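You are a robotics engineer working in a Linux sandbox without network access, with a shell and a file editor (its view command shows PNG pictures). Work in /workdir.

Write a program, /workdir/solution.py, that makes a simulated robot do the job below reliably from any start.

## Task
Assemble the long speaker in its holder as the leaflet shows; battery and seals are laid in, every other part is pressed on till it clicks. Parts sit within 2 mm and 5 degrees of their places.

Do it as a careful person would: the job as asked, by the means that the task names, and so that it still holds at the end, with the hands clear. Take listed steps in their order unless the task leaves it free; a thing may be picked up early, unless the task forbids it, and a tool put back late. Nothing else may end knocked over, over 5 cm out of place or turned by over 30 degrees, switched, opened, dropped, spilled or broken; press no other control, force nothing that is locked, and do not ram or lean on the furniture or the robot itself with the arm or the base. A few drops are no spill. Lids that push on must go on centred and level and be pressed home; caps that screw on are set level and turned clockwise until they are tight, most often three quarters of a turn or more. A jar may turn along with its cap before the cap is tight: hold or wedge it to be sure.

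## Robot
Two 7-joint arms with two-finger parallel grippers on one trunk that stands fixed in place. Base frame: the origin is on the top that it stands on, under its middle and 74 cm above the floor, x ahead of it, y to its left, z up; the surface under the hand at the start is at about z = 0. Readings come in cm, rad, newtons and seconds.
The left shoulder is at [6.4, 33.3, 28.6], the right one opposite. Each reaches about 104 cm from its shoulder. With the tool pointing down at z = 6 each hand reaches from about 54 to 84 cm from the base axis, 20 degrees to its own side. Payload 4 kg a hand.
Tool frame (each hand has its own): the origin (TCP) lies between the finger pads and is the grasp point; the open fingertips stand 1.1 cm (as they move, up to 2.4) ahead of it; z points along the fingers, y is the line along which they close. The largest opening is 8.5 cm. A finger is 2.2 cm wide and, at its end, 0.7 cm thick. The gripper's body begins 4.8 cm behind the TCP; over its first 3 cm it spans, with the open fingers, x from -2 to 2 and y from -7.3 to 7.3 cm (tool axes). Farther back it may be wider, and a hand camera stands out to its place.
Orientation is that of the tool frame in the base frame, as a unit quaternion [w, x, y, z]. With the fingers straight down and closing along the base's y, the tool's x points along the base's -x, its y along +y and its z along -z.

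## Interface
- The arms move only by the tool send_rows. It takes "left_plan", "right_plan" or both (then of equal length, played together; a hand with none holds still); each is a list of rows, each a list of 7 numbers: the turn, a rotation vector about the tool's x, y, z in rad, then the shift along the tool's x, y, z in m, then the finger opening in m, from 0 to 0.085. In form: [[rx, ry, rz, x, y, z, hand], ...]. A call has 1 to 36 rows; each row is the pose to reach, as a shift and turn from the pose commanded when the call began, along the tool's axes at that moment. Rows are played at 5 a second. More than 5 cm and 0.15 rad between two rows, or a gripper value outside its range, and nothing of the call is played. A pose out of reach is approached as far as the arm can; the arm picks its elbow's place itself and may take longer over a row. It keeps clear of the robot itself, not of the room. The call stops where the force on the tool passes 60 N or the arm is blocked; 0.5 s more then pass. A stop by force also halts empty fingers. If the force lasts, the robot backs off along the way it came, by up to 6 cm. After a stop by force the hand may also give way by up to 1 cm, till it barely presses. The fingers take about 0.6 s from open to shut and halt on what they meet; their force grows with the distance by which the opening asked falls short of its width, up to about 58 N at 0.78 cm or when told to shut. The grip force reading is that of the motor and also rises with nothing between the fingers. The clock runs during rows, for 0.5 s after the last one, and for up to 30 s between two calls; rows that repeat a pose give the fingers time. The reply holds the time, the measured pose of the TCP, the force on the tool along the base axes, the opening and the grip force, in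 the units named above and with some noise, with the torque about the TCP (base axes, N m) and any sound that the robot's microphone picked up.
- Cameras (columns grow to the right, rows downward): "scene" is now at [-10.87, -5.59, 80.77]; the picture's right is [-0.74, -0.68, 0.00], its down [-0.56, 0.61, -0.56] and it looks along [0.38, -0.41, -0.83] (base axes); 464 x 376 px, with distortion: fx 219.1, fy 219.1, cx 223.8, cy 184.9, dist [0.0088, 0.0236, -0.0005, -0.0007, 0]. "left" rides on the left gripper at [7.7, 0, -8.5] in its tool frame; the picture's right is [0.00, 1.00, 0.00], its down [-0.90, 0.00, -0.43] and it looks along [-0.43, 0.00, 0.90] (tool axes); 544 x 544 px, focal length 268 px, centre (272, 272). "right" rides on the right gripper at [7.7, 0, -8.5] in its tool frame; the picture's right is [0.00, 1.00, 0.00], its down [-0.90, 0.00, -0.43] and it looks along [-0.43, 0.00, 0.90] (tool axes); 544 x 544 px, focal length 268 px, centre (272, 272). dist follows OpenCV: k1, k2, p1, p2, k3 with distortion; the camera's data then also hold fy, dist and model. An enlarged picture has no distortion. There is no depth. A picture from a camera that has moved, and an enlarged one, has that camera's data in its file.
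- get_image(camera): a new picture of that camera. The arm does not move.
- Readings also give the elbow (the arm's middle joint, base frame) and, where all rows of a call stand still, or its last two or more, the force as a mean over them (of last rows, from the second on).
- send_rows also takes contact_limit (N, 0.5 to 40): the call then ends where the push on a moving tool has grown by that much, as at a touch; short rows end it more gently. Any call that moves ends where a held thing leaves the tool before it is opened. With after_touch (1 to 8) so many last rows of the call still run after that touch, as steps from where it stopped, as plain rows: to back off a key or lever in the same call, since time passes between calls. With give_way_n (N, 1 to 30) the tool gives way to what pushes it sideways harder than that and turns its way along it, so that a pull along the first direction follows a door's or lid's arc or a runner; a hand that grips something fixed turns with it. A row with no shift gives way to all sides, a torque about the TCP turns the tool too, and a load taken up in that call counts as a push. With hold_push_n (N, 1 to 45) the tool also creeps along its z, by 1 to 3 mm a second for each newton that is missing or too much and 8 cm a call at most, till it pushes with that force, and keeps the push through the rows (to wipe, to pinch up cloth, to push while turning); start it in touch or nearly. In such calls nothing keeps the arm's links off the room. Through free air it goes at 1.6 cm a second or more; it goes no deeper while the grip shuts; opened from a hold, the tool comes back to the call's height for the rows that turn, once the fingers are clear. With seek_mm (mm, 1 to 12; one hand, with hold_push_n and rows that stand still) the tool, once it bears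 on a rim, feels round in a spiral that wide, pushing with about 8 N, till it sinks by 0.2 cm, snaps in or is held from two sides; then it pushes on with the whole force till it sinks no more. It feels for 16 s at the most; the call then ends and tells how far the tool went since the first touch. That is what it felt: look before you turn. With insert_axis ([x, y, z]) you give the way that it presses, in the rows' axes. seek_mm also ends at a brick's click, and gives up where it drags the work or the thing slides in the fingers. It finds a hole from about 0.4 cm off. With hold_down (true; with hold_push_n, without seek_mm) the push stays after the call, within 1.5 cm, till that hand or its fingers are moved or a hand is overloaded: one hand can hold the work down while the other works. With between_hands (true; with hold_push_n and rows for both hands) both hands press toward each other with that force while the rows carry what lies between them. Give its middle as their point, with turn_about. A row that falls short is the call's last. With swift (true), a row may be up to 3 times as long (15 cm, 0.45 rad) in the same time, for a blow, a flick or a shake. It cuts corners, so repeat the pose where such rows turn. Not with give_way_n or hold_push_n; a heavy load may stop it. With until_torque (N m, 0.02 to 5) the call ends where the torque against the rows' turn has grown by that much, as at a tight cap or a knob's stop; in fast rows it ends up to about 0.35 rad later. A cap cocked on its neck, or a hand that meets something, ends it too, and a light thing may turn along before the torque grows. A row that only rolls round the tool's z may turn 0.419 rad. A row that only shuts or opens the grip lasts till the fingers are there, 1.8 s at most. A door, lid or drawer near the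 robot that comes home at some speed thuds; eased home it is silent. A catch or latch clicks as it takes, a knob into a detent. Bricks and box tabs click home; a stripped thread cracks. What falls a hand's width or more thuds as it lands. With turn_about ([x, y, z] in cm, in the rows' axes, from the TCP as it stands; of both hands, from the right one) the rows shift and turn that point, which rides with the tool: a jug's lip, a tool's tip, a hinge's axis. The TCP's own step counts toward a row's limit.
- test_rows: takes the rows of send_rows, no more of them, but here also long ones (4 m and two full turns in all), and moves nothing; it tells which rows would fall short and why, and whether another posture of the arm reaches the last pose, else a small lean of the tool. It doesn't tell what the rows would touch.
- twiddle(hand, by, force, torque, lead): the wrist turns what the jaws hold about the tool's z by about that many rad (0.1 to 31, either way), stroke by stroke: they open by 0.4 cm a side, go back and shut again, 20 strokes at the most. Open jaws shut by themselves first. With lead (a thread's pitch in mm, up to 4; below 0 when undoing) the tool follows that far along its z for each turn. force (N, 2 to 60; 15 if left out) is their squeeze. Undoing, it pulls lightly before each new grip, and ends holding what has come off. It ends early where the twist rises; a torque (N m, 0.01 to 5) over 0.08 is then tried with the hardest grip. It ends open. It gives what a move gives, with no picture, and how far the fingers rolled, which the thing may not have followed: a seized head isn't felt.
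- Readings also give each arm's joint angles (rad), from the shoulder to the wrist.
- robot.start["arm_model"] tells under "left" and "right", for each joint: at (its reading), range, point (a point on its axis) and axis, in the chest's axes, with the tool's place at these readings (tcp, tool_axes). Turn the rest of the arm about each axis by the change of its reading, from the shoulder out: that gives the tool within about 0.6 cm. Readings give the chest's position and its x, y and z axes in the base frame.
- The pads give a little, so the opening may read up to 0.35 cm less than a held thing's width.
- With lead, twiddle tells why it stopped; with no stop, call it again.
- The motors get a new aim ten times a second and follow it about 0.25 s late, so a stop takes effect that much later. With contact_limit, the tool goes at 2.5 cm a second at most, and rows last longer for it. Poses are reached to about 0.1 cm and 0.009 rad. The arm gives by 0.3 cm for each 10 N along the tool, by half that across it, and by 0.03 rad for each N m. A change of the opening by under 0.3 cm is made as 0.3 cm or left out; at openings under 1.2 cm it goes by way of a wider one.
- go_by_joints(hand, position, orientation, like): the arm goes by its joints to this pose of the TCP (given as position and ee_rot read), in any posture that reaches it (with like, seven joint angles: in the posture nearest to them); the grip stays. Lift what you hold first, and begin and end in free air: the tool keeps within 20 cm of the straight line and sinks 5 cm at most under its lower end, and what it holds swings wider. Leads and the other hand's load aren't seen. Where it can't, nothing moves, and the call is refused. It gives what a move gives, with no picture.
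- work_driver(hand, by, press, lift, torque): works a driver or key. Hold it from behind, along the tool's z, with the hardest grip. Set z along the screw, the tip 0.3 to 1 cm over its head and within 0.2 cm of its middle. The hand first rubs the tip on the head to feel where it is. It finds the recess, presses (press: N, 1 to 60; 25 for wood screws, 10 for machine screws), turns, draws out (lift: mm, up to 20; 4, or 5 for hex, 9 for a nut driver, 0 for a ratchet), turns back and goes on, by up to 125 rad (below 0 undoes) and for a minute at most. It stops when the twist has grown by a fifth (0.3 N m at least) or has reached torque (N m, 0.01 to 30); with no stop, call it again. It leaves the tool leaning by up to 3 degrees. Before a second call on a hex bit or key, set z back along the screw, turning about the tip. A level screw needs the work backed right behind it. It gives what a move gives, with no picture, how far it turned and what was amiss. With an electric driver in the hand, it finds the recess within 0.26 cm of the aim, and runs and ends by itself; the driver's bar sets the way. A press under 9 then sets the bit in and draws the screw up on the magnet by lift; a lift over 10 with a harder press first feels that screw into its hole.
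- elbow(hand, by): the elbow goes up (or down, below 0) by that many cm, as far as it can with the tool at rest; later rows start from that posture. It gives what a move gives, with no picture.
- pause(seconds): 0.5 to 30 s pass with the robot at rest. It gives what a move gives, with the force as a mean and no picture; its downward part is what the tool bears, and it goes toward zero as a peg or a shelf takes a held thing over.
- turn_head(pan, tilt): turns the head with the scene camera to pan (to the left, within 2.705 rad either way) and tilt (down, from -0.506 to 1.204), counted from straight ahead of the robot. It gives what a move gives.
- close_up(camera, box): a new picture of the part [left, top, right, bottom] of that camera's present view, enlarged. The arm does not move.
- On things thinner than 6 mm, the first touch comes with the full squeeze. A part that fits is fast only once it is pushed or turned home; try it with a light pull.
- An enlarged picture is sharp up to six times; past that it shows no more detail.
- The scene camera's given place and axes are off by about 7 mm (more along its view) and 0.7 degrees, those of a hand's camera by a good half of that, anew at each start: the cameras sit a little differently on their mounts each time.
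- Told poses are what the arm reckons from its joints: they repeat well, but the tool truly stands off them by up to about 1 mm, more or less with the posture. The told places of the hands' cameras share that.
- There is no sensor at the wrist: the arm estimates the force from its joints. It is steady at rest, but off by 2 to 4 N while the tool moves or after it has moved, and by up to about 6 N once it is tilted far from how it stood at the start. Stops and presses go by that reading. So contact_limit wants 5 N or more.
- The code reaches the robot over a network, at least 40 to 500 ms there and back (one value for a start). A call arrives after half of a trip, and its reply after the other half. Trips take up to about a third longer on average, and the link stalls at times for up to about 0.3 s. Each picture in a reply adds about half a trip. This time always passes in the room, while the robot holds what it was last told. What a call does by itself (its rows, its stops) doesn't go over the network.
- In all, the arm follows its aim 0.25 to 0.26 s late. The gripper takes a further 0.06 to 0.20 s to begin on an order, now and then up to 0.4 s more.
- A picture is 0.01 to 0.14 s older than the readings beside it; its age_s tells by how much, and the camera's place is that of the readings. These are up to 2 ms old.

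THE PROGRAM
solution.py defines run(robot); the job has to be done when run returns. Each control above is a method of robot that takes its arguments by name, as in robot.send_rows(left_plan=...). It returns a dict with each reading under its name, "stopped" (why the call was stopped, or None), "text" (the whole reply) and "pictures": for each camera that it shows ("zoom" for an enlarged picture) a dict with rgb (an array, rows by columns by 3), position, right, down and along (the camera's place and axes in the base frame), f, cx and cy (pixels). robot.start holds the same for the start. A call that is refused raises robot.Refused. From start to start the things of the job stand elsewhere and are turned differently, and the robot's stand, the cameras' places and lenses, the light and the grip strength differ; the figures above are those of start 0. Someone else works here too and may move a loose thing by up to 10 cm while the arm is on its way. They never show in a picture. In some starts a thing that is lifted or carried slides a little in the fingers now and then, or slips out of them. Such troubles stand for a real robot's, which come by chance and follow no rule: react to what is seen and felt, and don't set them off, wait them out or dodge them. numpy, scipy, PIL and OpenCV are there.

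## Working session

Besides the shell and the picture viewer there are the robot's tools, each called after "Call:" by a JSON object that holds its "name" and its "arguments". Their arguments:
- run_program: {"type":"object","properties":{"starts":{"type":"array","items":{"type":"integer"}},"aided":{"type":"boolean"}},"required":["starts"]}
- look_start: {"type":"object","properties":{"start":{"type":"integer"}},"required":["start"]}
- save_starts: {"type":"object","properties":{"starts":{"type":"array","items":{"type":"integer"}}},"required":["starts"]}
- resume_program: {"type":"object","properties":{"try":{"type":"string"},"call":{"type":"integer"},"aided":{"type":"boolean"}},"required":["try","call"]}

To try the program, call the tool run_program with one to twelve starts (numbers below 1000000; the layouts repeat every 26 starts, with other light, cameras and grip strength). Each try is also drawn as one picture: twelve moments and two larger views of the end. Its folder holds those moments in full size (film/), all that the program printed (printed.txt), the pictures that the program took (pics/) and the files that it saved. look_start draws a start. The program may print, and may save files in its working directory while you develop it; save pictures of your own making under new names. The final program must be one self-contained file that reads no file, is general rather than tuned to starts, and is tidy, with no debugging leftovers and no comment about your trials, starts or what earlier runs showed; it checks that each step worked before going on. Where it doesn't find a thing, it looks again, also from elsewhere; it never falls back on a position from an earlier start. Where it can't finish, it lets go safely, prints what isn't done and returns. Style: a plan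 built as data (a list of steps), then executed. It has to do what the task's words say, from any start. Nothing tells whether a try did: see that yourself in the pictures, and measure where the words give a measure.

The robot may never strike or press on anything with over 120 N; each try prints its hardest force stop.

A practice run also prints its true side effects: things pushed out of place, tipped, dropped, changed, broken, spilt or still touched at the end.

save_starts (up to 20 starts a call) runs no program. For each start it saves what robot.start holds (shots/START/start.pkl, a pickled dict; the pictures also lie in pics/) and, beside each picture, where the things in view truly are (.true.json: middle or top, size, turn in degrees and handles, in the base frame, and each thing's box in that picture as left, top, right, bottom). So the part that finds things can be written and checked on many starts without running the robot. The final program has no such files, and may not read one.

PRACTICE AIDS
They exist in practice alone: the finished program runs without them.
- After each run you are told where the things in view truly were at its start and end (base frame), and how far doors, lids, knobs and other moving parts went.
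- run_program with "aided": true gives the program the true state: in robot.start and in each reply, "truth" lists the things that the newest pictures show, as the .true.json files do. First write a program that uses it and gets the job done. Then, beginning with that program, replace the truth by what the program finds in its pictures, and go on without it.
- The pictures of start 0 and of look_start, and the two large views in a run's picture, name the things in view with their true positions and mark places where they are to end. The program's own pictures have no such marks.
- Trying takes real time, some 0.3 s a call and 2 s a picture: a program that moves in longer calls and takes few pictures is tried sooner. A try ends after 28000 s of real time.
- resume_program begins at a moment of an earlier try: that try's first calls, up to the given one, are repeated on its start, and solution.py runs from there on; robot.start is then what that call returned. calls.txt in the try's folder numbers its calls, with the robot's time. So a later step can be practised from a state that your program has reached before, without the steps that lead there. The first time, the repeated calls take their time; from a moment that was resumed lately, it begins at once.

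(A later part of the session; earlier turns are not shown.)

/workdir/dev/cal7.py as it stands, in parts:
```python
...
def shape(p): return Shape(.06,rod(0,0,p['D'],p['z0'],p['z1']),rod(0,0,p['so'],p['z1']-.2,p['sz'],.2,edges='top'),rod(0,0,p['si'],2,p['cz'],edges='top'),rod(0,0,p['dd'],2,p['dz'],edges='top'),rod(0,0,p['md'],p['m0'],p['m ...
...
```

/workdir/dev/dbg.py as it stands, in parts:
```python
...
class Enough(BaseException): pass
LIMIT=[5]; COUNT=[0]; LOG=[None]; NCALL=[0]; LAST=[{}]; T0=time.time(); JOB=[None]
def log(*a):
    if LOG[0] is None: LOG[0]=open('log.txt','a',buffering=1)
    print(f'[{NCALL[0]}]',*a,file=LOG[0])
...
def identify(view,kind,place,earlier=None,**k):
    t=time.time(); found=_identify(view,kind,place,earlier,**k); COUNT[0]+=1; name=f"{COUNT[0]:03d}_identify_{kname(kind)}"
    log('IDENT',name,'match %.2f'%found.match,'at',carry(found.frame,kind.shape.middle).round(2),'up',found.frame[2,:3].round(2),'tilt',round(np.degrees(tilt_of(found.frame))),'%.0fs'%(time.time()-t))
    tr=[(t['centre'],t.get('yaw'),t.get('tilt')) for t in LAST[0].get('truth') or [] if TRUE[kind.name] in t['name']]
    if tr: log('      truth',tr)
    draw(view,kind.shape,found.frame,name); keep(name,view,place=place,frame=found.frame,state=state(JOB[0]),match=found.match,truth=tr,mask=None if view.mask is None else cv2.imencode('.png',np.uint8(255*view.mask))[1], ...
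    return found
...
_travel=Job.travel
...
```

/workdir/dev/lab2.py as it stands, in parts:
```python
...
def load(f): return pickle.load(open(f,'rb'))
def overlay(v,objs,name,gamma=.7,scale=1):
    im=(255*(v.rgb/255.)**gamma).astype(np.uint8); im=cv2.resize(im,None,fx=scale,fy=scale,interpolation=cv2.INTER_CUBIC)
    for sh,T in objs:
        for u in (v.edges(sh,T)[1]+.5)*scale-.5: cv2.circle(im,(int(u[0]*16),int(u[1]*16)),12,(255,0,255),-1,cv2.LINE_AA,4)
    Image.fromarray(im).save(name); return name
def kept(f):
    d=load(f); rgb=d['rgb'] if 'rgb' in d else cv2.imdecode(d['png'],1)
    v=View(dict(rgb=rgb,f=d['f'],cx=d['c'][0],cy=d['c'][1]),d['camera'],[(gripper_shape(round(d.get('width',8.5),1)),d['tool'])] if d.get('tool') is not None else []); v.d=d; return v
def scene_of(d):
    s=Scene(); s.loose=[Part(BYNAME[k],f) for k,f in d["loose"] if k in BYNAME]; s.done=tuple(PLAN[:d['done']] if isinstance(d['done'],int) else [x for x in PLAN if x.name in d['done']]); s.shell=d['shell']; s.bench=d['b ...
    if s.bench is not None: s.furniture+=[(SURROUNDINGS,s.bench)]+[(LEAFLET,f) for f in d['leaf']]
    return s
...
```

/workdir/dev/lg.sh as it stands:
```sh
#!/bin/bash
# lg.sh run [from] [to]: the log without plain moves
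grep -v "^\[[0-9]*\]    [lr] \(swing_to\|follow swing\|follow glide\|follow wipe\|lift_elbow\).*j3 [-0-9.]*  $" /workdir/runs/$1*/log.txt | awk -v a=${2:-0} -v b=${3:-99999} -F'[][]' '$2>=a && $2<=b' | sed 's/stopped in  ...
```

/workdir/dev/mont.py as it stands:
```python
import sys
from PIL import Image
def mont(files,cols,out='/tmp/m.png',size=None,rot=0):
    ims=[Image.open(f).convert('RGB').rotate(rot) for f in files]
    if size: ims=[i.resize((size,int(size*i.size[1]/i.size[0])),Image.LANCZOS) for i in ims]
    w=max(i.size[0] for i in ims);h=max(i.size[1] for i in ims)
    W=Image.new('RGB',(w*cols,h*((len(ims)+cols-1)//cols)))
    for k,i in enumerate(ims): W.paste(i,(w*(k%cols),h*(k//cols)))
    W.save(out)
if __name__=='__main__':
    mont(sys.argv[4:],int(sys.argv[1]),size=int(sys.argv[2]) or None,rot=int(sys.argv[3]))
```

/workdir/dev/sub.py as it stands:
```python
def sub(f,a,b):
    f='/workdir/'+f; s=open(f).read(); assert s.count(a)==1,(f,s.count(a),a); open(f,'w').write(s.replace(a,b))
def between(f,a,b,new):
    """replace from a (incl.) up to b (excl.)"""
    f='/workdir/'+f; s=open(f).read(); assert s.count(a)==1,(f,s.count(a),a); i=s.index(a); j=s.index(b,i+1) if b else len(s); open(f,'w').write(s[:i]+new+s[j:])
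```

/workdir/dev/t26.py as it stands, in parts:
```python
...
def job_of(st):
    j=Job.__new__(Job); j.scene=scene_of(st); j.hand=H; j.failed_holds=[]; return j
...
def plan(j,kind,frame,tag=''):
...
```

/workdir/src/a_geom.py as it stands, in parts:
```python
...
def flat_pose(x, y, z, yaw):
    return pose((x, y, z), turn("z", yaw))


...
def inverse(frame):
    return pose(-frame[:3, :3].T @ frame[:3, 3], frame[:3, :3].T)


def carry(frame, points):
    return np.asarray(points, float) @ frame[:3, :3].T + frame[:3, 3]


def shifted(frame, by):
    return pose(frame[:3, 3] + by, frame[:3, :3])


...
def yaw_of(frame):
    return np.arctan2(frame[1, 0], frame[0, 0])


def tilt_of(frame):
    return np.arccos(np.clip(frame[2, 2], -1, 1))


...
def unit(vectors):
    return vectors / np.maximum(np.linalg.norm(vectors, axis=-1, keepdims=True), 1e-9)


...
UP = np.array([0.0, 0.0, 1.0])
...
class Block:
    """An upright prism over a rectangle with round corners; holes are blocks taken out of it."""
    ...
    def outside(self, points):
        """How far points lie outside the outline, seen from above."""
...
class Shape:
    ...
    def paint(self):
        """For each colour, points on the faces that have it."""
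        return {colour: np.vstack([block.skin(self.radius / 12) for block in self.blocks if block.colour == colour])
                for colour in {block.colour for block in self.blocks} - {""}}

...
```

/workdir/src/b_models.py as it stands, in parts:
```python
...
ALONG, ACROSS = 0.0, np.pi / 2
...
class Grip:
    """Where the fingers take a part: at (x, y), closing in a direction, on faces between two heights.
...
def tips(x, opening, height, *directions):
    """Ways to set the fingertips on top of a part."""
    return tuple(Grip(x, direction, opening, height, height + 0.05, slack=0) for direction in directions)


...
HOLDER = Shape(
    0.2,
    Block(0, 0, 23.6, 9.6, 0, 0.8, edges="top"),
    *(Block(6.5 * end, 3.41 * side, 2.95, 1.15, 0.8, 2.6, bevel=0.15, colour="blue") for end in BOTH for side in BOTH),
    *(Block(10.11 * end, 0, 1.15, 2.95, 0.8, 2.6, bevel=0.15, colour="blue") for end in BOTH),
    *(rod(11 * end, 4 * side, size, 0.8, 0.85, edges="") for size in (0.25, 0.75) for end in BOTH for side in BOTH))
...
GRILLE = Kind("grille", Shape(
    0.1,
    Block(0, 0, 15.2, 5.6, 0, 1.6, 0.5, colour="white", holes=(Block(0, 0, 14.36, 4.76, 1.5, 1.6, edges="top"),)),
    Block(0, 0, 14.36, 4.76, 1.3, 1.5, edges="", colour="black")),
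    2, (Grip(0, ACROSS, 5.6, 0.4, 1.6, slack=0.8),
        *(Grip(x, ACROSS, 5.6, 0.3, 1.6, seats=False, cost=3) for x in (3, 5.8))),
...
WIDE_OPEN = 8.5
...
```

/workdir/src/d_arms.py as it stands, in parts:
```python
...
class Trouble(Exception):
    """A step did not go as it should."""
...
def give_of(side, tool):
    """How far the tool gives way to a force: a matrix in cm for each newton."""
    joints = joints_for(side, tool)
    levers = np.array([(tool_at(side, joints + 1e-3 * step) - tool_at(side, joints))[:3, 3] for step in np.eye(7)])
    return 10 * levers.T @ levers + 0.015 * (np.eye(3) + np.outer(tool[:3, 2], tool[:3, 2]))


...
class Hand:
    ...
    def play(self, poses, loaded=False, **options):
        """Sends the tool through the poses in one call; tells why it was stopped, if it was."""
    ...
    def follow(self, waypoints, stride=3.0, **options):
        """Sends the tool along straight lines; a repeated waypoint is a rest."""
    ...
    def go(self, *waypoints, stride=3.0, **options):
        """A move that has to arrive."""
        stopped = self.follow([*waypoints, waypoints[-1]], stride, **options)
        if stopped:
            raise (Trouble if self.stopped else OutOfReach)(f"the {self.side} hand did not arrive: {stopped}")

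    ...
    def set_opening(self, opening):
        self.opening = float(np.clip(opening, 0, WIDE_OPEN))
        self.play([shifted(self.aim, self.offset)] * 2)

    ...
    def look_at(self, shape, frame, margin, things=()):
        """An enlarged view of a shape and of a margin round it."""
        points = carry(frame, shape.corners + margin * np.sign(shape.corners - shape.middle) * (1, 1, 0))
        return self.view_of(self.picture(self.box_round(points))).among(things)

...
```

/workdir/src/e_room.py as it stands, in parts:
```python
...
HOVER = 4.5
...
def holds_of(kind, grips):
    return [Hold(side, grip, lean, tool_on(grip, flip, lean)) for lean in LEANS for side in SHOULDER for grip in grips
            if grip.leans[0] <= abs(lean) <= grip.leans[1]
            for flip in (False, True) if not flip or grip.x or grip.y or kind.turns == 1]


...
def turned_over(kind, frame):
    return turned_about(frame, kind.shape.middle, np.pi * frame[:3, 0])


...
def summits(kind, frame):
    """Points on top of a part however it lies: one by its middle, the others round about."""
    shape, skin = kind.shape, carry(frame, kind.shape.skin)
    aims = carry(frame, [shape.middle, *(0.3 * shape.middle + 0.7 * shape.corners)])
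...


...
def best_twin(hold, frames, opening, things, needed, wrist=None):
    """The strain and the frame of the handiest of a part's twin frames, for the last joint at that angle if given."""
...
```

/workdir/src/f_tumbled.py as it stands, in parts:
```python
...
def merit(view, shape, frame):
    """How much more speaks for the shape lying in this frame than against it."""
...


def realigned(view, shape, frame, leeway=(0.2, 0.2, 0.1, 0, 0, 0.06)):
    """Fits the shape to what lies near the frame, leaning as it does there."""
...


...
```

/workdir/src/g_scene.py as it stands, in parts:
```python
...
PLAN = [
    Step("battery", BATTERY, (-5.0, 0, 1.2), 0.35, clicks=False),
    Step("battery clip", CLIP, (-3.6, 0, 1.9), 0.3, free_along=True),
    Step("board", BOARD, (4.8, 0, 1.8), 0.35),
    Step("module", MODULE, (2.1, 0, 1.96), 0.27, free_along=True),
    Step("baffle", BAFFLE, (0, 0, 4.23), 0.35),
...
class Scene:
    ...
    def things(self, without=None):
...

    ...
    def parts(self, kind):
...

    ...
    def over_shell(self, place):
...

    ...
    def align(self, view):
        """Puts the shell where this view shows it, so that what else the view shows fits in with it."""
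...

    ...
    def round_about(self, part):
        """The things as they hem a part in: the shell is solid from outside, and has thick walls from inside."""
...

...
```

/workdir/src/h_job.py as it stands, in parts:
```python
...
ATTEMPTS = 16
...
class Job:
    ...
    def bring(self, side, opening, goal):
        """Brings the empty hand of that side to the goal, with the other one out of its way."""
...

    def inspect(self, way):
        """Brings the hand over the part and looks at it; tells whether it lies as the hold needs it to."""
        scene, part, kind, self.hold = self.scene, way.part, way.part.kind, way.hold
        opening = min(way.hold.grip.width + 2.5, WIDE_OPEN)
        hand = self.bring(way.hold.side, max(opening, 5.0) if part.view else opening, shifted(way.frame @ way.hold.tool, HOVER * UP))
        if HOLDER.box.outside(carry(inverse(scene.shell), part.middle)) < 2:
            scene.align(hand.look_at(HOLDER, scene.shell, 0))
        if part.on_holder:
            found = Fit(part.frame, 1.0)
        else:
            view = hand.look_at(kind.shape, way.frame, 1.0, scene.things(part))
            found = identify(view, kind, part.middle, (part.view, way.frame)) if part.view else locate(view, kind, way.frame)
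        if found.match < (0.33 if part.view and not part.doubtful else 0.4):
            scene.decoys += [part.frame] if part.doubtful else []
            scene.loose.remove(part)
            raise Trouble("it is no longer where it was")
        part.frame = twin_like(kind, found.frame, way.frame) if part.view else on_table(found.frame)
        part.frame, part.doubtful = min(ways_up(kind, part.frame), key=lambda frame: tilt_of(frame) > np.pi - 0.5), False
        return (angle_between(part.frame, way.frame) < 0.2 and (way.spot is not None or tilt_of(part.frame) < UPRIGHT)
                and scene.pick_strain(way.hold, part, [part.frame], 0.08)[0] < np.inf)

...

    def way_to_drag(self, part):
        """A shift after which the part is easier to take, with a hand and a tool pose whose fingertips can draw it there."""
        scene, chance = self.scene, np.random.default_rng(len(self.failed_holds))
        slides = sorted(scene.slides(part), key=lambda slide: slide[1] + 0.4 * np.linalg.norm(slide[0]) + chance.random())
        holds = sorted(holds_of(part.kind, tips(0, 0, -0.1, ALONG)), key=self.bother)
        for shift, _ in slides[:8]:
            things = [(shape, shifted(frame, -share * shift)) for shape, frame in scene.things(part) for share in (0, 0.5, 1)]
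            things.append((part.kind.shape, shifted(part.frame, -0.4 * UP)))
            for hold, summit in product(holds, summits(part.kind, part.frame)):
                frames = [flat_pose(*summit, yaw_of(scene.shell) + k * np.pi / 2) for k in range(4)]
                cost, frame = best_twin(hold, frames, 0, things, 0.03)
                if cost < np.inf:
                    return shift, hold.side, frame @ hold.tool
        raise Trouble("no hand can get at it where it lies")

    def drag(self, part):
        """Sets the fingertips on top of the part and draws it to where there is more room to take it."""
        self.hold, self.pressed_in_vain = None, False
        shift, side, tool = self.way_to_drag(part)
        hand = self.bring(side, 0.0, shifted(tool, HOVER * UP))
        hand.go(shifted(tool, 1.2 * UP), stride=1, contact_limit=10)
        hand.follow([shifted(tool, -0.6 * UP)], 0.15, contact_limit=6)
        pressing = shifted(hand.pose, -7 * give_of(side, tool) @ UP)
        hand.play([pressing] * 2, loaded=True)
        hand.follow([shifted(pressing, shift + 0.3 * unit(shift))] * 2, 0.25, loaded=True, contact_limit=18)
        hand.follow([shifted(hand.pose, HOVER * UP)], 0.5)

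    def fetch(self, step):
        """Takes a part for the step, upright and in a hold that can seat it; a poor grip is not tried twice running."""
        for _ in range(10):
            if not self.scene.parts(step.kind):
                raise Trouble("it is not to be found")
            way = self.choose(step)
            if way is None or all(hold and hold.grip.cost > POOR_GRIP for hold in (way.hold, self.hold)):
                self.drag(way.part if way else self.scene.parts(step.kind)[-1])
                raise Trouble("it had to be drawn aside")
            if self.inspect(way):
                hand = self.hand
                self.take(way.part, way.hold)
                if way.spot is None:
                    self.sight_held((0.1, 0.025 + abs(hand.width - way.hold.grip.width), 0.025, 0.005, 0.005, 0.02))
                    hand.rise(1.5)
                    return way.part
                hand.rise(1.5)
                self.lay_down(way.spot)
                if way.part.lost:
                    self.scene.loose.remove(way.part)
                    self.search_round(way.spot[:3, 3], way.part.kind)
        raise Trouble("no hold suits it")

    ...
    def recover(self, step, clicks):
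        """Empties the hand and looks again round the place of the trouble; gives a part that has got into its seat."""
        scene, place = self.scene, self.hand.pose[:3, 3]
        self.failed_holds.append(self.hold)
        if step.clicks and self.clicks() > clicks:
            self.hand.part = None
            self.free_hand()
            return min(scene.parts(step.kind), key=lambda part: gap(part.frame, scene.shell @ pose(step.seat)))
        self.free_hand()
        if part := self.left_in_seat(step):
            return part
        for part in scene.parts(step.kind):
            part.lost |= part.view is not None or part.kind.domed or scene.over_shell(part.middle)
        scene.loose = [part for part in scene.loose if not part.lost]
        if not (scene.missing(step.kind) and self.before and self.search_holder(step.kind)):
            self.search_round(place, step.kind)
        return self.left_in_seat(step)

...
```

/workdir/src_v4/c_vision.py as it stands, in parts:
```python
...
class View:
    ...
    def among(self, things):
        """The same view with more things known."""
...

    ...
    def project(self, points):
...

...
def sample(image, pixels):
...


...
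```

View /tmp/m.png

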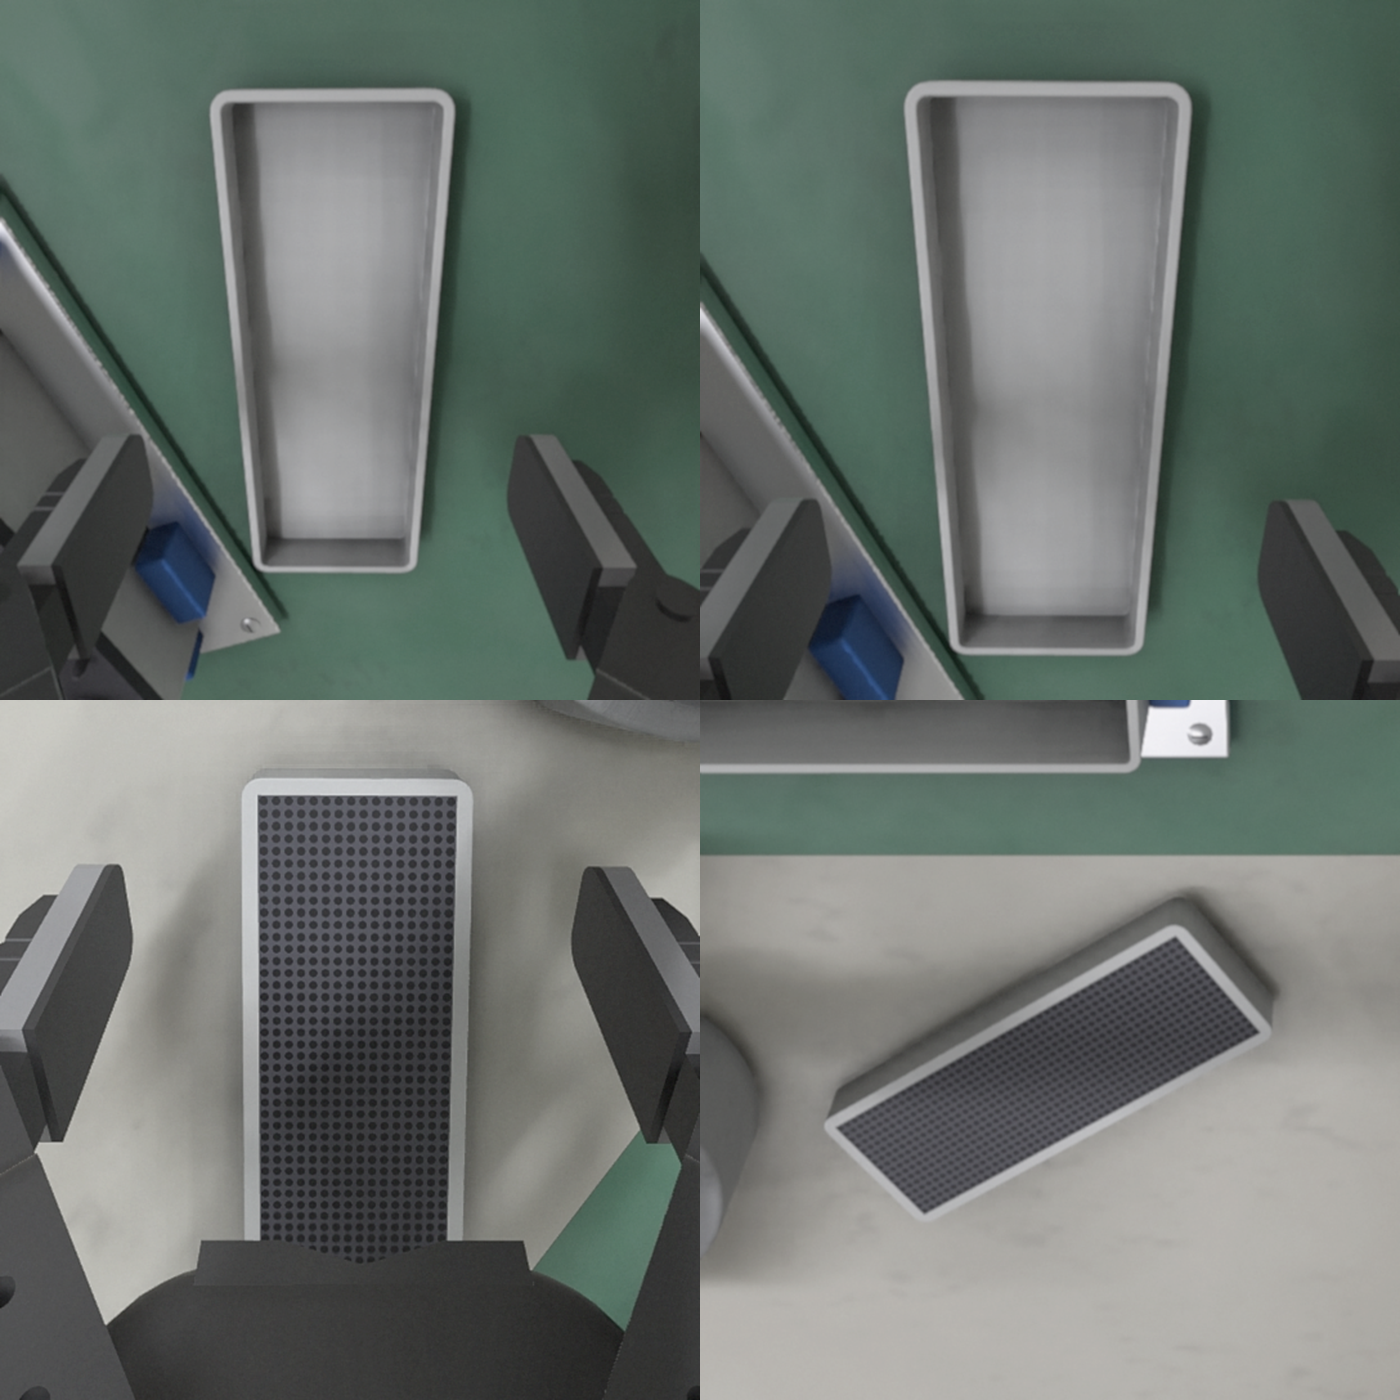

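```bash
cd /workdir && cat > /tmp/p.py <<'EOF'
import sys; sys.path.insert(0,'/workdir/dev')
from sub import *
between('src/b_models.py','''    Block(0, 0, 15.2, 5.6, 0, 1.6, 0.5, colour="white"''','''    2, (Grip(0, ACROSS, 5.6, 0.4, 1.6, slack=0.8),''','''    Block(0, 0, 15.2, 5.6, 0, 1.6, 0.5, colour="white",
          holes=(Block(0, 0, 14.36, 4.76, 1.5, 1.6, edges="top"), Block(0, 0, 14.6, 5.0, 0, 1.35, 0.2, edges="foot"))),
    Block(0, 0, 14.6, 5.0, 1.35, 1.45, 0.2, edges="foot"),
    Block(0, 0, 14.36, 4.76, 1.45, 1.5, edges="", colour="black")),
''')
EOF
python /tmp/p.py; cat > dev/t37.py <<'EOF'
from lab2 import *
fs=[]
for k,f in enumerate(sorted(glob.glob('/workdir/runs/05*/*identify_grille.pkl'))):
    v=kept(f); d=v.d
    if d['match']<.4: continue
    s=scene_of(d['state']); s.loose=[p for p in s.loose if p.kind is not GRILLE]; v=v.among(s.things())
    r=identify(v,GRILLE,d['place']); o=realigned(v,GRILLE.shape,turned_over(GRILLE,r.frame))
    tone=lambda fr:[np.median(sample(v.rgb,v.project(carry(fr,GRILLE.shape.paint[c])[None]))[0][:,1]) for c in('white','black')]
    print(f[14:],'old %.2f t%d new %.2f t%d'%(d['match'],np.degrees(tilt_of(d['frame'])),r.match,np.degrees(tilt_of(r.frame))),'merit %.1f other %.1f'%(merit(v,GRILLE.shape,r.frame),merit(v,GRILLE.shape,o)),tone(r.frame),d.get('truth'))
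    fs.append(overlay(v,[(GRILLE.shape,r.frame)],f'/tmp/g{len(fs)}.png'))
open('/tmp/l','w').write(' '.join(fs[-6:]))
EOF
python dev/t37.py; python dev/mont.py 3 470 0 $(cat /tmp/l)
```

```text
051_start67/106_identify_grille.pkl old 0.80 t3 new 0.78 t3 merit 55.9 other 46.3 [np.float64(110.0), np.float64(63.0)] None
051_start67/108_identify_grille.pkl old 0.76 t0 new 0.66 t0 merit 47.2 other 22.9 [np.float64(125.0), np.float64(62.0)] None
052_start59/095_identify_grille.pkl old 0.85 t0 new 0.78 t0 merit 47.5 other 34.0 [np.float64(199.0), np.float64(97.0)] None
052_start59/097_identify_grille.pkl old 0.84 t0 new 0.73 t0 merit 48.5 other 27.7 [np.float64(153.5), np.float64(83.0)] None
054_start1004/134_identify_grille.pkl old 0.48 t0 new 0.00 t89 merit 1.9 other 1.5 [np.float64(76.0), np.float64(73.0)] [([18.9, 8.1, 6.8], -87.0, 5)]
054_start1004/136_identify_grille.pkl old 0.81 t6 new 0.69 t5 merit 25.3 other 8.3 [np.float64(118.0), np.float64(41.0)] [([18.9, 8.1, 6.8], -87.0, 5)]
055_start70/127_identify_grille.pkl old 0.77 t0 new 0.71 t0 merit 46.3 other 39.4 [np.float64(130.0), np.float64(51.0)] []
055_start70/129_identify_grille.pkl old 0.82 t0 new 0.70 t0 merit 44.2 other 12.6 [np.float64(131.0), np.float64(61.0)] []
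058_start1020/140_identify_grille.pkl old 0.56 t31 new 0.75 t179 merit 55.7 other 36.9 [np.float64(104.0), np.float64(134.0)] [([30.3, -11.6, 0.8], -112.0, 180)]
058_start1020/142_identify_grille.pkl old 0.56 t0 new 0.00 t179 merit 50.6 other 28.7 [np.float64(83.0), np.float64(107.0)] [([30.3, -11.6, 0.8], -112.0, 180)]
058_start1020/144_identify_grille.pkl old 0.58 t0 new 0.00 t179 merit 41.7 other 27.2 [np.float64(83.0), np.float64(104.5)] [([30.3, -11.6, 0.8], -112.0, 180)]
```

View /tmp/m.png

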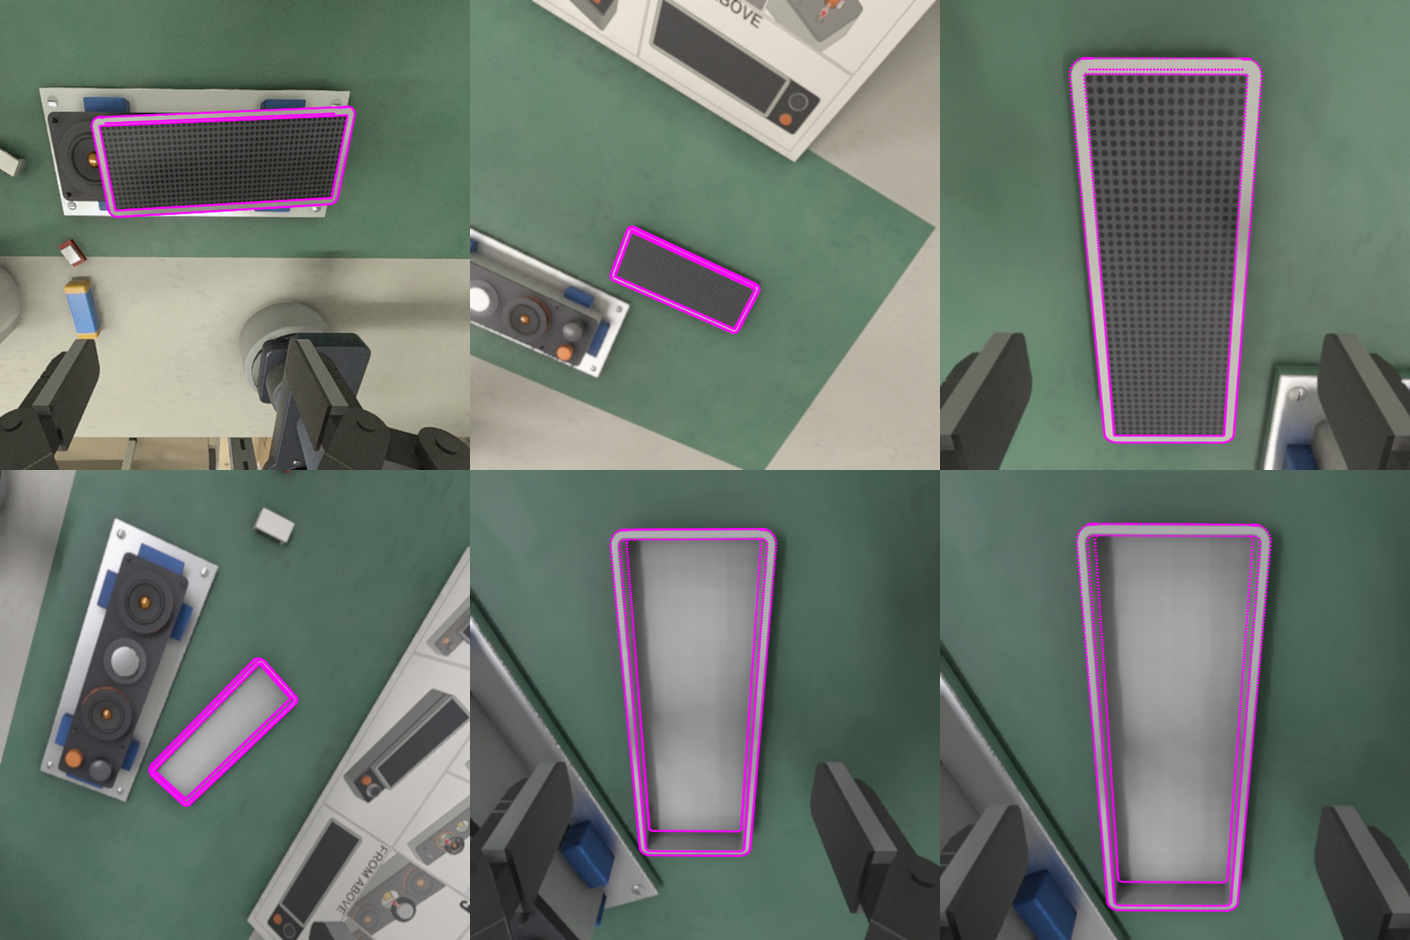

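```bash
cd /workdir && cat > /tmp/p.py <<'EOF'
import sys; sys.path.insert(0,'/workdir/dev')
from sub import *
between('src/b_models.py','''    Block(0, 0, 15.2, 5.6, 0, 1.6, 0.5, colour="white"''','''    2, (Grip(0, ACROSS, 5.6, 0.4, 1.6, slack=0.8),''','''    Block(0, 0, 15.2, 5.6, 0, 1.6, 0.5, holes=(Block(0, 0, 14.6, 5.0, 0, 1.35, 0.2, edges="foot"),)),
    Block(0, 0, 14.6, 5.0, 1.35, 1.45, 0.2, edges="foot"),
    Block(0, 0, 14.8, 5.2, 1.45, 1.6, edges="", colour="white", holes=(Block(0, 0, 14.36, 4.76, 1.5, 1.6, edges="top"),)),
    Block(0, 0, 14.36, 4.76, 1.45, 1.5, edges="", colour="black")),
''')
EOF
python /tmp/p.py; python dev/t37.py; python dev/mont.py 3 470 0 $(cat /tmp/l)
```

```text
051_start67/106_identify_grille.pkl old 0.80 t3 new 0.80 t3 merit 56.9 other 45.7 [np.float64(166.0), np.float64(63.5)] None
051_start67/108_identify_grille.pkl old 0.76 t0 new 0.76 t0 merit 48.7 other 22.4 [np.float64(165.0), np.float64(62.0)] None
052_start59/095_identify_grille.pkl old 0.85 t0 new 0.85 t0 merit 48.3 other 34.0 [np.float64(244.0), np.float64(97.0)] None
052_start59/097_identify_grille.pkl old 0.84 t0 new 0.84 t0 merit 50.3 other 27.7 [np.float64(223.0), np.float64(82.0)] None
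054_start1004/134_identify_grille.pkl old 0.48 t0 new 0.13 t90 merit 2.5 other 3.6 [np.float64(103.0), np.float64(136.0)] [([18.9, 8.1, 6.8], -87.0, 5)]
054_start1004/136_identify_grille.pkl old 0.81 t6 new 0.83 t5 merit 28.2 other 8.4 [np.float64(135.0), np.float64(41.0)] [([18.9, 8.1, 6.8], -87.0, 5)]
055_start70/127_identify_grille.pkl old 0.77 t0 new 0.77 t0 merit 49.4 other 39.4 [np.float64(169.0), np.float64(51.0)] []
055_start70/129_identify_grille.pkl old 0.82 t0 new 0.82 t0 merit 45.8 other 15.6 [np.float64(165.0), np.float64(61.0)] []
058_start1020/140_identify_grille.pkl old 0.56 t31 new 0.75 t179 merit 55.7 other 36.9 [np.float64(94.0), np.float64(134.0)] [([30.3, -11.6, 0.8], -112.0, 180)]
058_start1020/142_identify_grille.pkl old 0.56 t0 new 0.72 t179 merit 50.6 other 27.3 [np.float64(83.5), np.float64(107.0)] [([30.3, -11.6, 0.8], -112.0, 180)]
058_start1020/144_identify_grille.pkl old 0.58 t0 new 0.63 t179 merit 41.7 other 26.0 [np.float64(81.5), np.float64(104.5)] [([30.3, -11.6, 0.8], -112.0, 180)]
```

View /tmp/m.png

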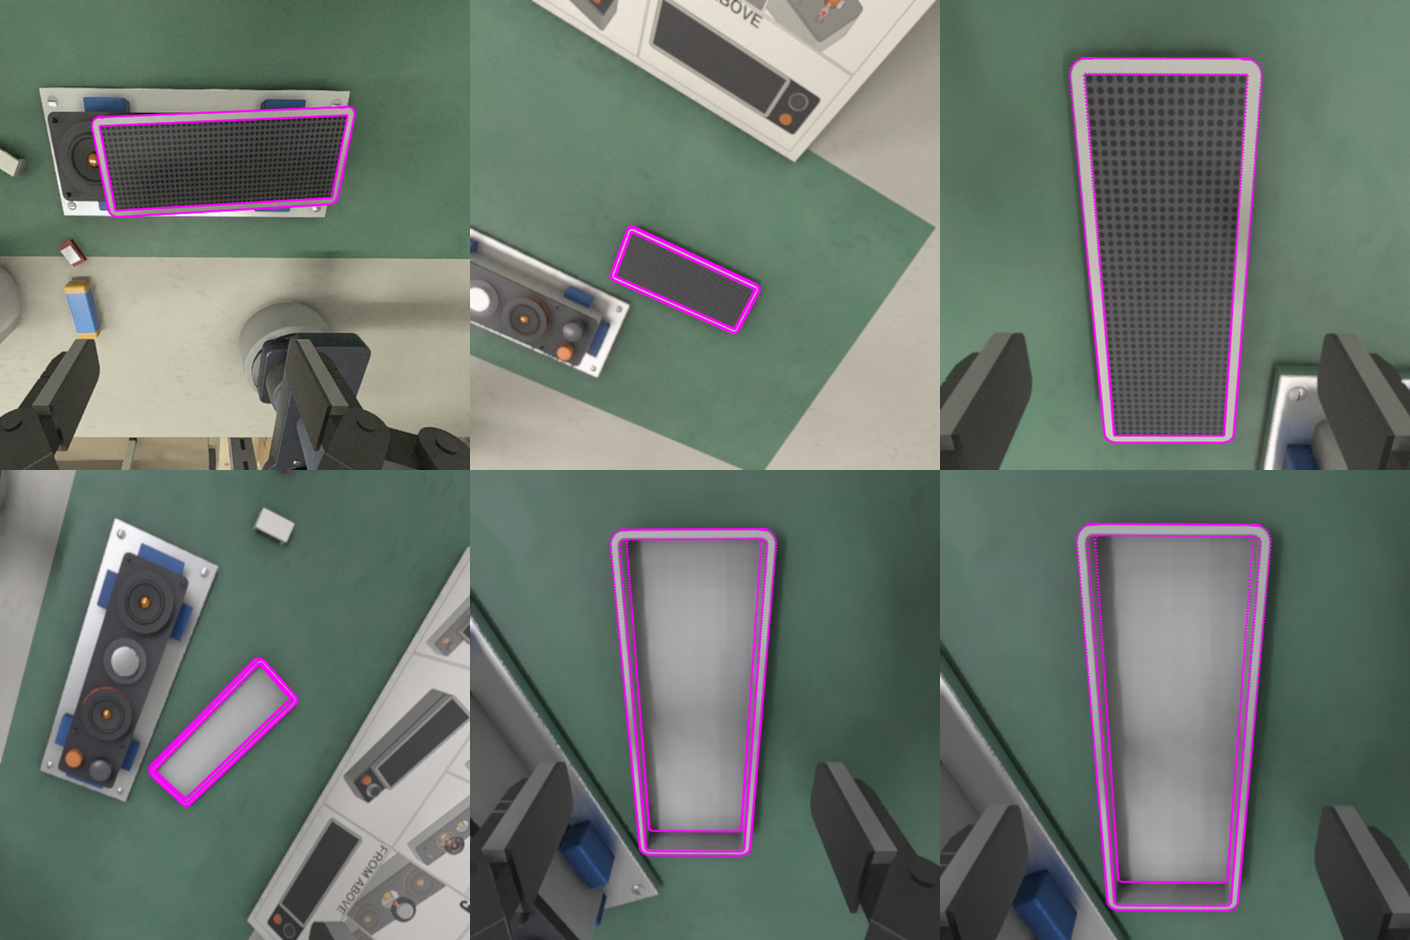

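```bash
cd /workdir && W=170 dev/lg.sh 058_start1016 326 380 | grep "drag\|DRAG\|truth\|choose" ; W=170 dev/lg.sh 058_start1038 353 420 | grep "drag\|DRAG\|truth\|choose\|INSPECT\|take"; python dev/mont.py 2 600 0 runs/058_start1016/091_identify_module.jpg runs/058_start1038/107_identify_module.jpg runs/058_start1038/119_identify_module.jpg runs/058_start1038/126_identify_module.jpg
```

```text
[341] truth [([30.6, -43.1, 2.5], 100.0, 0)]
[341] truth [([30.6, -43.1, 2.5], 100.0, 0)]
[341] choose took 68.1
[341] DRAG 
[345] r follow drag [ 30.02 -42.41 6.52] F [ 1. 0. -0.] w 0.0 g 37.6 t 838.0 j3 0.02 
[346] r follow drag [ 30.02 -42.35 5.31] F [ 0. 1. -0.] w 0.0 g 36.3 t 841.0 j3 0.02 TOUCH
[347] r drag drag [ 30.01 -42.35 5.28] F [0. 2. 7.] w 0.0 g 35.4 t 842.0 j3 0.02 
[348] r follow drag [ 29.77 -42.73 5.3 ] F [3. 2. 6.] w 0.0 g 35.5 t 843.4 j3 0.02 
[349] r follow drag [ 29.75 -42.75 9.76] F [ 1. 1. -1.] w 0.0 g 37.1 t 846.0 j3 0.04 
[356] truth [([30.4, -43.4, 2.5], 100.0, 0)]
[356] truth [([30.4, -43.4, 2.5], 100.0, 0)]
[356] choose took 34.2
[356] DRAG 
[360] r follow drag [ 30.77 -42.53 6.55] F [1. 1. 2.] w 0.0 g 37.0 t 913.6 j3 0.04 
[361] r follow drag [ 30.77 -42.51 6.55] F [ 0. 1. -0.] w 0.0 g 36.9 t 914.8 j3 0.04 TOUCH
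[362] r drag drag [ 30.76 -42.51 6.54] F [-1. -0. 7.] w 0.0 g 36.7 t 915.8 j3 0.04 
[363] r follow drag [ 30.84 -39.87 6.54] F [ 1. -5. 7.] w 0.0 g 36.8 t 919.0 j3 0.03 
[364] r follow drag [ 30.84 -39.82 11.07] F [ 1. 0. -1.] w 0.0 g 37.0 t 921.6 j3 0.05 
[371] truth [([30.4, -43.4, 2.5], 100.0, 0)]
[371] truth [([30.4, -43.4, 2.5], 100.0, 0)]
[371] choose took 34.1
[371] DRAG 
[375] r follow drag [ 29.78 -42.61 6.47] F [ 1. 0. -1.] w 0.0 g 36.7 t 988.8 j3 0.02 
[376] r follow drag [ 29.84 -42.6 5.35] F [3. 2. 0.] w 0.0 g 36.6 t 991.5 j3 0.02 TOUCH
[377] r drag drag [ 29.86 -42.61 5.32] F [2. 0. 8.] w 0.0 g 35.7 t 992.5 j3 0.02 
[378] r follow drag [ 29.88 -43.32 5.33] F [2. 4. 8.] w 0.0 g 35.7 t 994.1 j3 0.03 
[379] r follow drag [ 29.98 -43.33 9.87] F [ 1. -0. -1.] w 0.0 g 37.1 t 996.7 j3 0.04 
[362] truth [([19.9, -49.9, 2.1], -79.0, 142)]
[362] truth [([19.9, -49.9, 2.1], -79.0, 142)]
[362] choose took 33.1
[362] DRAG 
[366] r follow drag [ 20.33 -49.84 6.82] F [-0. -2. 0.] w 0.0 g 43.0 t 940.1 j3 0.06 
[367] r follow drag [ 20.35 -49.86 6.62] F [ 0. -2. 2.] w 0.0 g 43.3 t 941.5 j3 0.06 TOUCH
[368] r drag drag [ 20.34 -49.86 6.61] F [ 1. -2. 7.] w 0.0 g 42.8 t 942.7 j3 0.06 
[369] r follow drag [ 19.04 -49.85 6.36] F [ 1. -2. 0.] w 0.0 g 43.0 t 944.8 j3 0.06 
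[370] r follow drag [ 18.97 -49.83 10.9 ] F [-0. -1. -1.] w 0.0 g 42.9 t 947.4 j3 0.06 
[377] truth [([19.9, -49.9, 2.1], -78.0, 142)]
[377] truth [([19.9, -49.9, 2.1], -78.0, 142)]
[377] choose took 16.7
[377] DRAG 
[381] r follow drag [ 19.63 -50.47 6.89] F [-1. 1. 2.] w 0.0 g 48.1 t 1007.8 j3 -0.09 
[382] r follow drag [ 19.61 -50.65 5.24] F [-1. -3. 3.] w 0.0 g 49.7 t 1011.4 j3 -0.12 TOUCH
[383] r drag drag [ 19.6 -50.65 5.14] F [-1. -4. 4.] w 0.0 g 49.3 t 1012.5 j3 -0.12 
[384] r follow drag [ 18.26 -50.5 5.07] F [ 1. -0. 1.] w 0.0 g 48.0 t 1014.7 j3 -0.13 
[385] r follow drag [ 18.32 -50.44 9.69] F [ 1. -0. -2.] w 0.0 g 47.5 t 1017.4 j3 -0.11 
[392] truth [([19.6, -49.6, 2.2], -100.0, 126)]
[392] truth [([19.6, -49.6, 2.2], -100.0, 126)]
[392] choose took 26.0
[392] INSPECT module [ 19.4 -49.7 2.2] tilt 126 right lean 50 w 0.8 low 2.70 gcost 11.8 cost 48.0 close [ 0.91 -0.42 0. ] -> spot [ 30.3 -57.7 1.3] tilt 126
[397] r follow take [ 18.96 -51.77 6.38] F [-3. 5. -0.] w 1.12 g 0.1 t 1079.5 j3 0.25 
[398] r follow take [ 19.02 -51.8 5.11] F [-3. 3. -1.] w 1.12 g 0.1 t 1081.2 j3 0.30 
[399] r set_opening take [ 19. -51.81 5.11] F [-3. 4. -2.] w 0.4 g 0.1 t 1082.9 j3 0.31 
[400] r set_opening take [ 19. -51.82 5.11] F [-3. 4. -2.] w 0.0 g 47.6 t 1084.7 j3 0.31 
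[407] truth [([19.9, -49.7, 1.9], -87.0, 164)]
[407] truth [([19.9, -49.7, 1.9], -87.0, 164)]
[407] choose took 16.7
[407] DRAG 
[411] r follow drag [ 19.5 -50.42 6.98] F [-0. -1. 1.] w 0.0 g 48.0 t 1145.3 j3 -0.11 
[412] r follow drag [ 19.58 -50.49 5.27] F [1. 1. 2.] w 0.0 g 48.3 t 1148.4 j3 -0.11 
[413] r drag drag [ 19.54 -50.45 5.05] F [2. 0. 0.] w 0.0 g 48.6 t 1149.6 j3 -0.11 
[414] r follow drag [ 18.22 -50.5 5.06] F [ 1. -0. 0.] w 0.0 g 48.0 t 1151.7 j3 -0.10 
[415] r follow drag [ 18.25 -50.48 9.6 ] F [ 1. 0. -2.] w 0.0 g 48.0 t 1154.4 j3 -0.07 
```

View /tmp/m.png

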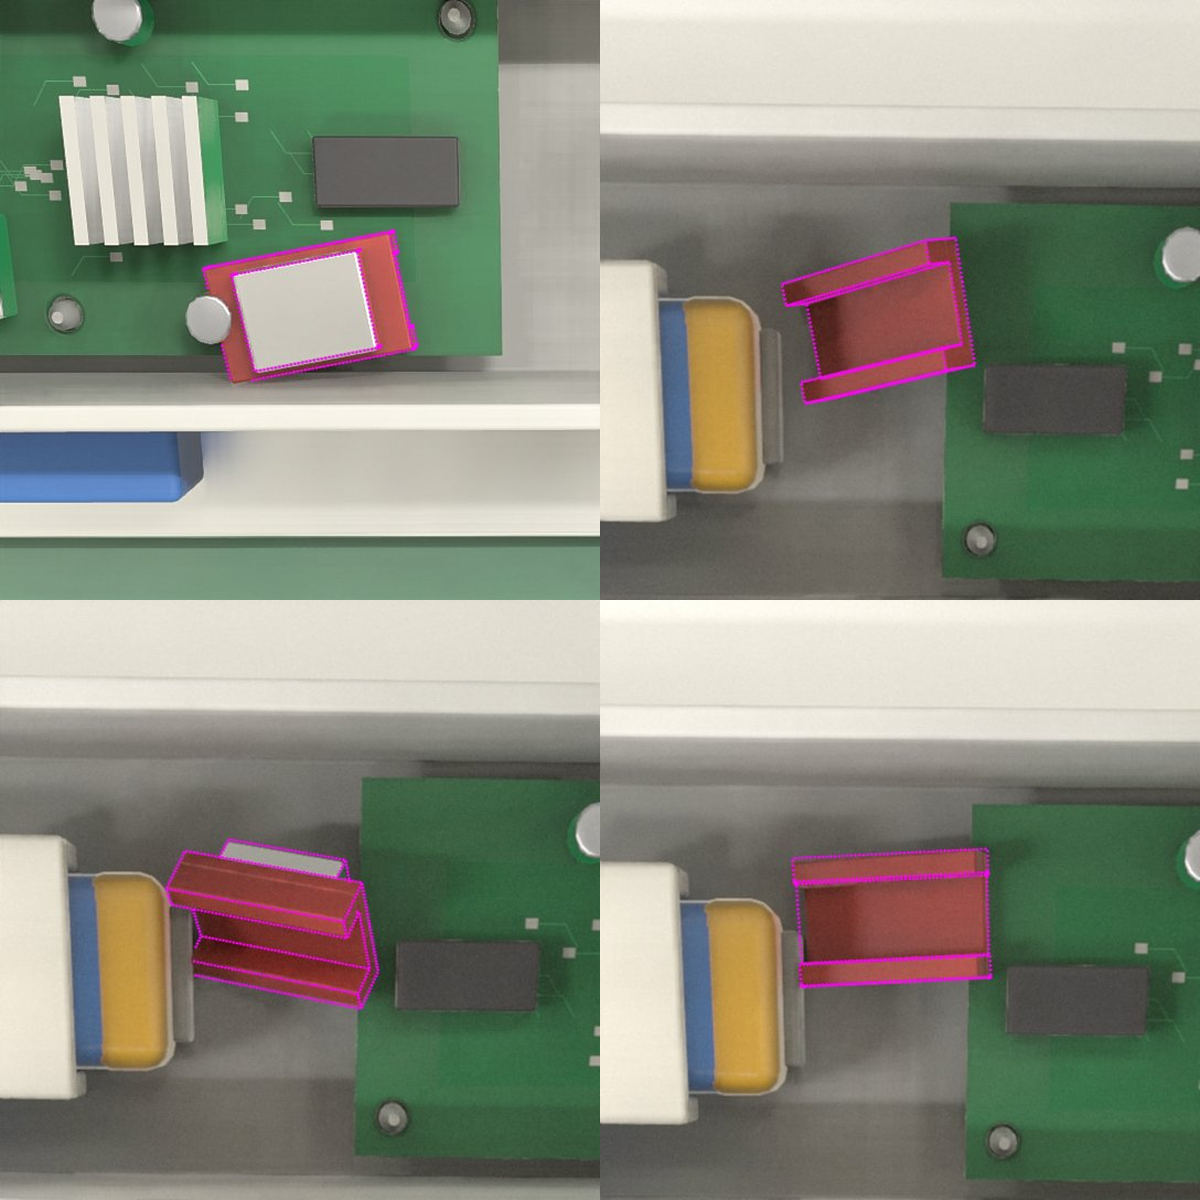

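```bash
cd /workdir && cat > /tmp/p.py <<'EOF'
import sys; sys.path.insert(0,'/workdir/dev')
from sub import *
between('src/h_job.py','''    def way_to_drag(self, part):''','''    def fetch(self, step):''','''    def way_to_drag(self, part):
        """A shift after which the part is easier to take, and a hold on its top that can draw it there."""
        scene, chance = self.scene, np.random.default_rng(len(self.failed_holds))
        slides = sorted(scene.slides(part), key=lambda slide: slide[1] + 0.4 * np.linalg.norm(slide[0]) + chance.random())
        holds = sorted(holds_of(part.kind, tips(0, 0, -0.1, ALONG)), key=self.bother)
        for shift, _ in slides[:8]:
            things = [(shape, shifted(frame, -share * shift)) for shape, frame in scene.round_about(part) for share in (0, 0.5, 1)]
            things.append((part.kind.shape, shifted(part.frame, -0.4 * UP)))
            for hold, summit in product(holds, summits(part.kind, part.frame)):
                frames = [flat_pose(*summit, yaw_of(scene.shell) + k * np.pi / 2) for k in range(4)]
                cost, frame = best_twin(hold, frames, 0, things, 0.03)
                if cost < np.inf:
                    return shift, replace(hold, tool=inverse(part.frame) @ frame @ hold.tool)
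        raise Trouble("no hand can get at it where it lies")

    def drag(self, part):
        """Sets the fingertips on top of the part and draws it to where there is more room to take it."""
        self.hold, self.pressed_in_vain = None, False
        shift, hold = self.way_to_drag(part)
        hand = self.hover_over(part, hold.side, 0.0, part.frame @ hold.tool)
        tool = part.frame @ hold.tool
        hand.go(shifted(tool, 1.2 * UP), stride=1, contact_limit=10)
        hand.follow([shifted(tool, -1.2 * UP)], 0.15, contact_limit=6)
        pressing = shifted(hand.pose, -7 * give_of(hold.side, tool) @ UP)
        hand.play([pressing] * 2, loaded=True)
        hand.follow([shifted(pressing, shift + 0.3 * unit(shift))] * 2, 0.25, loaded=True, contact_limit=18)
        hand.follow([shifted(hand.pose, HOVER * UP)], 0.5)

''')
between('src/h_job.py','''    def inspect(self, way):''','''        if part.on_holder:
            found = Fit''','''    def hover_over(self, part, side, opening, tool):
        """Brings the hand over a tool pose at the part, and makes sure where the holder is if that is near."""
        scene, hand = self.scene, self.bring(side, opening, shifted(tool, HOVER * UP))
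        if HOLDER.box.outside(carry(inverse(scene.shell), part.middle)) < 2:
            scene.align(hand.look_at(HOLDER, scene.shell, 0))
        return hand

    def inspect(self, way):
        """Brings the hand over the part and looks at it; tells whether it lies as the hold needs it to."""
        scene, part, kind, self.hold = self.scene, way.part, way.part.kind, way.hold
        opening = np.clip(way.hold.grip.width + 2.5, 5.0 if part.view else 0.0, WIDE_OPEN)
        hand = self.hover_over(part, way.hold.side, opening, way.frame @ way.hold.tool)
''')
sub('src/h_job.py','''        for part in scene.parts(step.kind):
            part.lost |= part.view is not None or part.kind.domed or scene.over_shell(part.middle)
''','''        in_doubt = step.kind.domed or len(self.failed_holds) % 3 == 0
        for part in scene.parts(step.kind):
            part.lost |= in_doubt or part.view is not None or scene.over_shell(part.middle)
''')
EOF
python /tmp/p.py; cat > dev/fish.py <<'EOF'

# practice only: the clip or the module is dropped into the shell again as soon as it has been fished out
FISH={'drops':0,'tries':0}
def SETUP(robot):
    for n in range(99):
        try: os.mkdir(f'/workdir/dev/tick/{n}'); break
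        except FileExistsError: pass
    FISH['rng']=np.random.default_rng(int(time.time()*1000)%10**9+n); FISH['step']=PLAN[WHICH[n%len(WHICH)]]; LIMIT[0]=99; print('FISH',FISH['step'].name)
WHICH=(3,1,3,3); ATTEMPTS=99; NDROPS=6
def redrop(job):
    hand,step,rng=job.hand,FISH['step'],FISH['rng']; part=hand.part
    if FISH['drops']: print('  fished after',FISH['tries'],'tries'); log('FISHED',FISH['tries'])
    if FISH['drops']>=NDROPS: raise Enough('all fished')
    FISH['drops']+=1; FISH['tries']=0; off=np.r_[rng.normal(0,.8),np.clip(rng.normal(0,.5),-1,1),0]
    low=carry(part.frame,part.kind.shape.skin)[:,2].min(); by=carry(job.scene.shell,np.array(step.seat)+off)-part.middle; by[2]=5.8-low
    _travel(job,hand,shifted(hand.pose,by)); log('DROP',off); w=hand.opening; hand.part=None
    hand.set_opening(hand.width+1.5); hand.part=part; hand.set_opening(w); raise Trouble('test drop')
_aim,_lay,_rec,_left=Job.aim_at_seat,Job.lay_down,Job.recover,Job.left_in_seat
def mine(job): return job.hand.part and job.hand.part.kind is FISH['step'].kind
def aim(job,step): return redrop(job) if mine(job) else _aim(job,step)
def lay(job,spot): return redrop(job) if mine(job) and FISH['drops'] else _lay(job,spot)
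def rec(job,step,clicks):
    if step is FISH['step'] and FISH['drops']:
        if FISH['tries']==0: job.failed_holds=[]
        FISH['tries']+=1
        if FISH['tries']>7: raise Enough('stuck')
    return _rec(job,step,clicks)
Job.aim_at_seat,Job.lay_down,Job.recover=aim,lay,rec
Job.left_in_seat=lambda job,step: None if step is FISH['step'] else _left(job,step)
EOF
cat > /tmp/t.py <<'EOF'
import sys; sys.path.insert(0,'/workdir/dev')
from t26 import *
j=job_of(load('/workdir/runs/058_start1020/142_identify_grille.pkl')['state'])
plan(j,GRILLE,load('/workdir/runs/058_start1020/142_identify_grille.pkl')['frame']@turned_over(GRILLE,np.eye(4)))
EOF
python /tmp/t.py; rm -rf dev/tick; mkdir dev/tick; dev/build.sh dev/dbg.py dev/fish.py
```

```text
 grille tilt 180 1.0s cost 28.3 right lean -20 w 5.6 depth 1.55 gcost 0.0 y 0.0 -> (array([ 30.9, -18.7,   7.6]), 92, 'drop 0.00')
2532 solution.py
```

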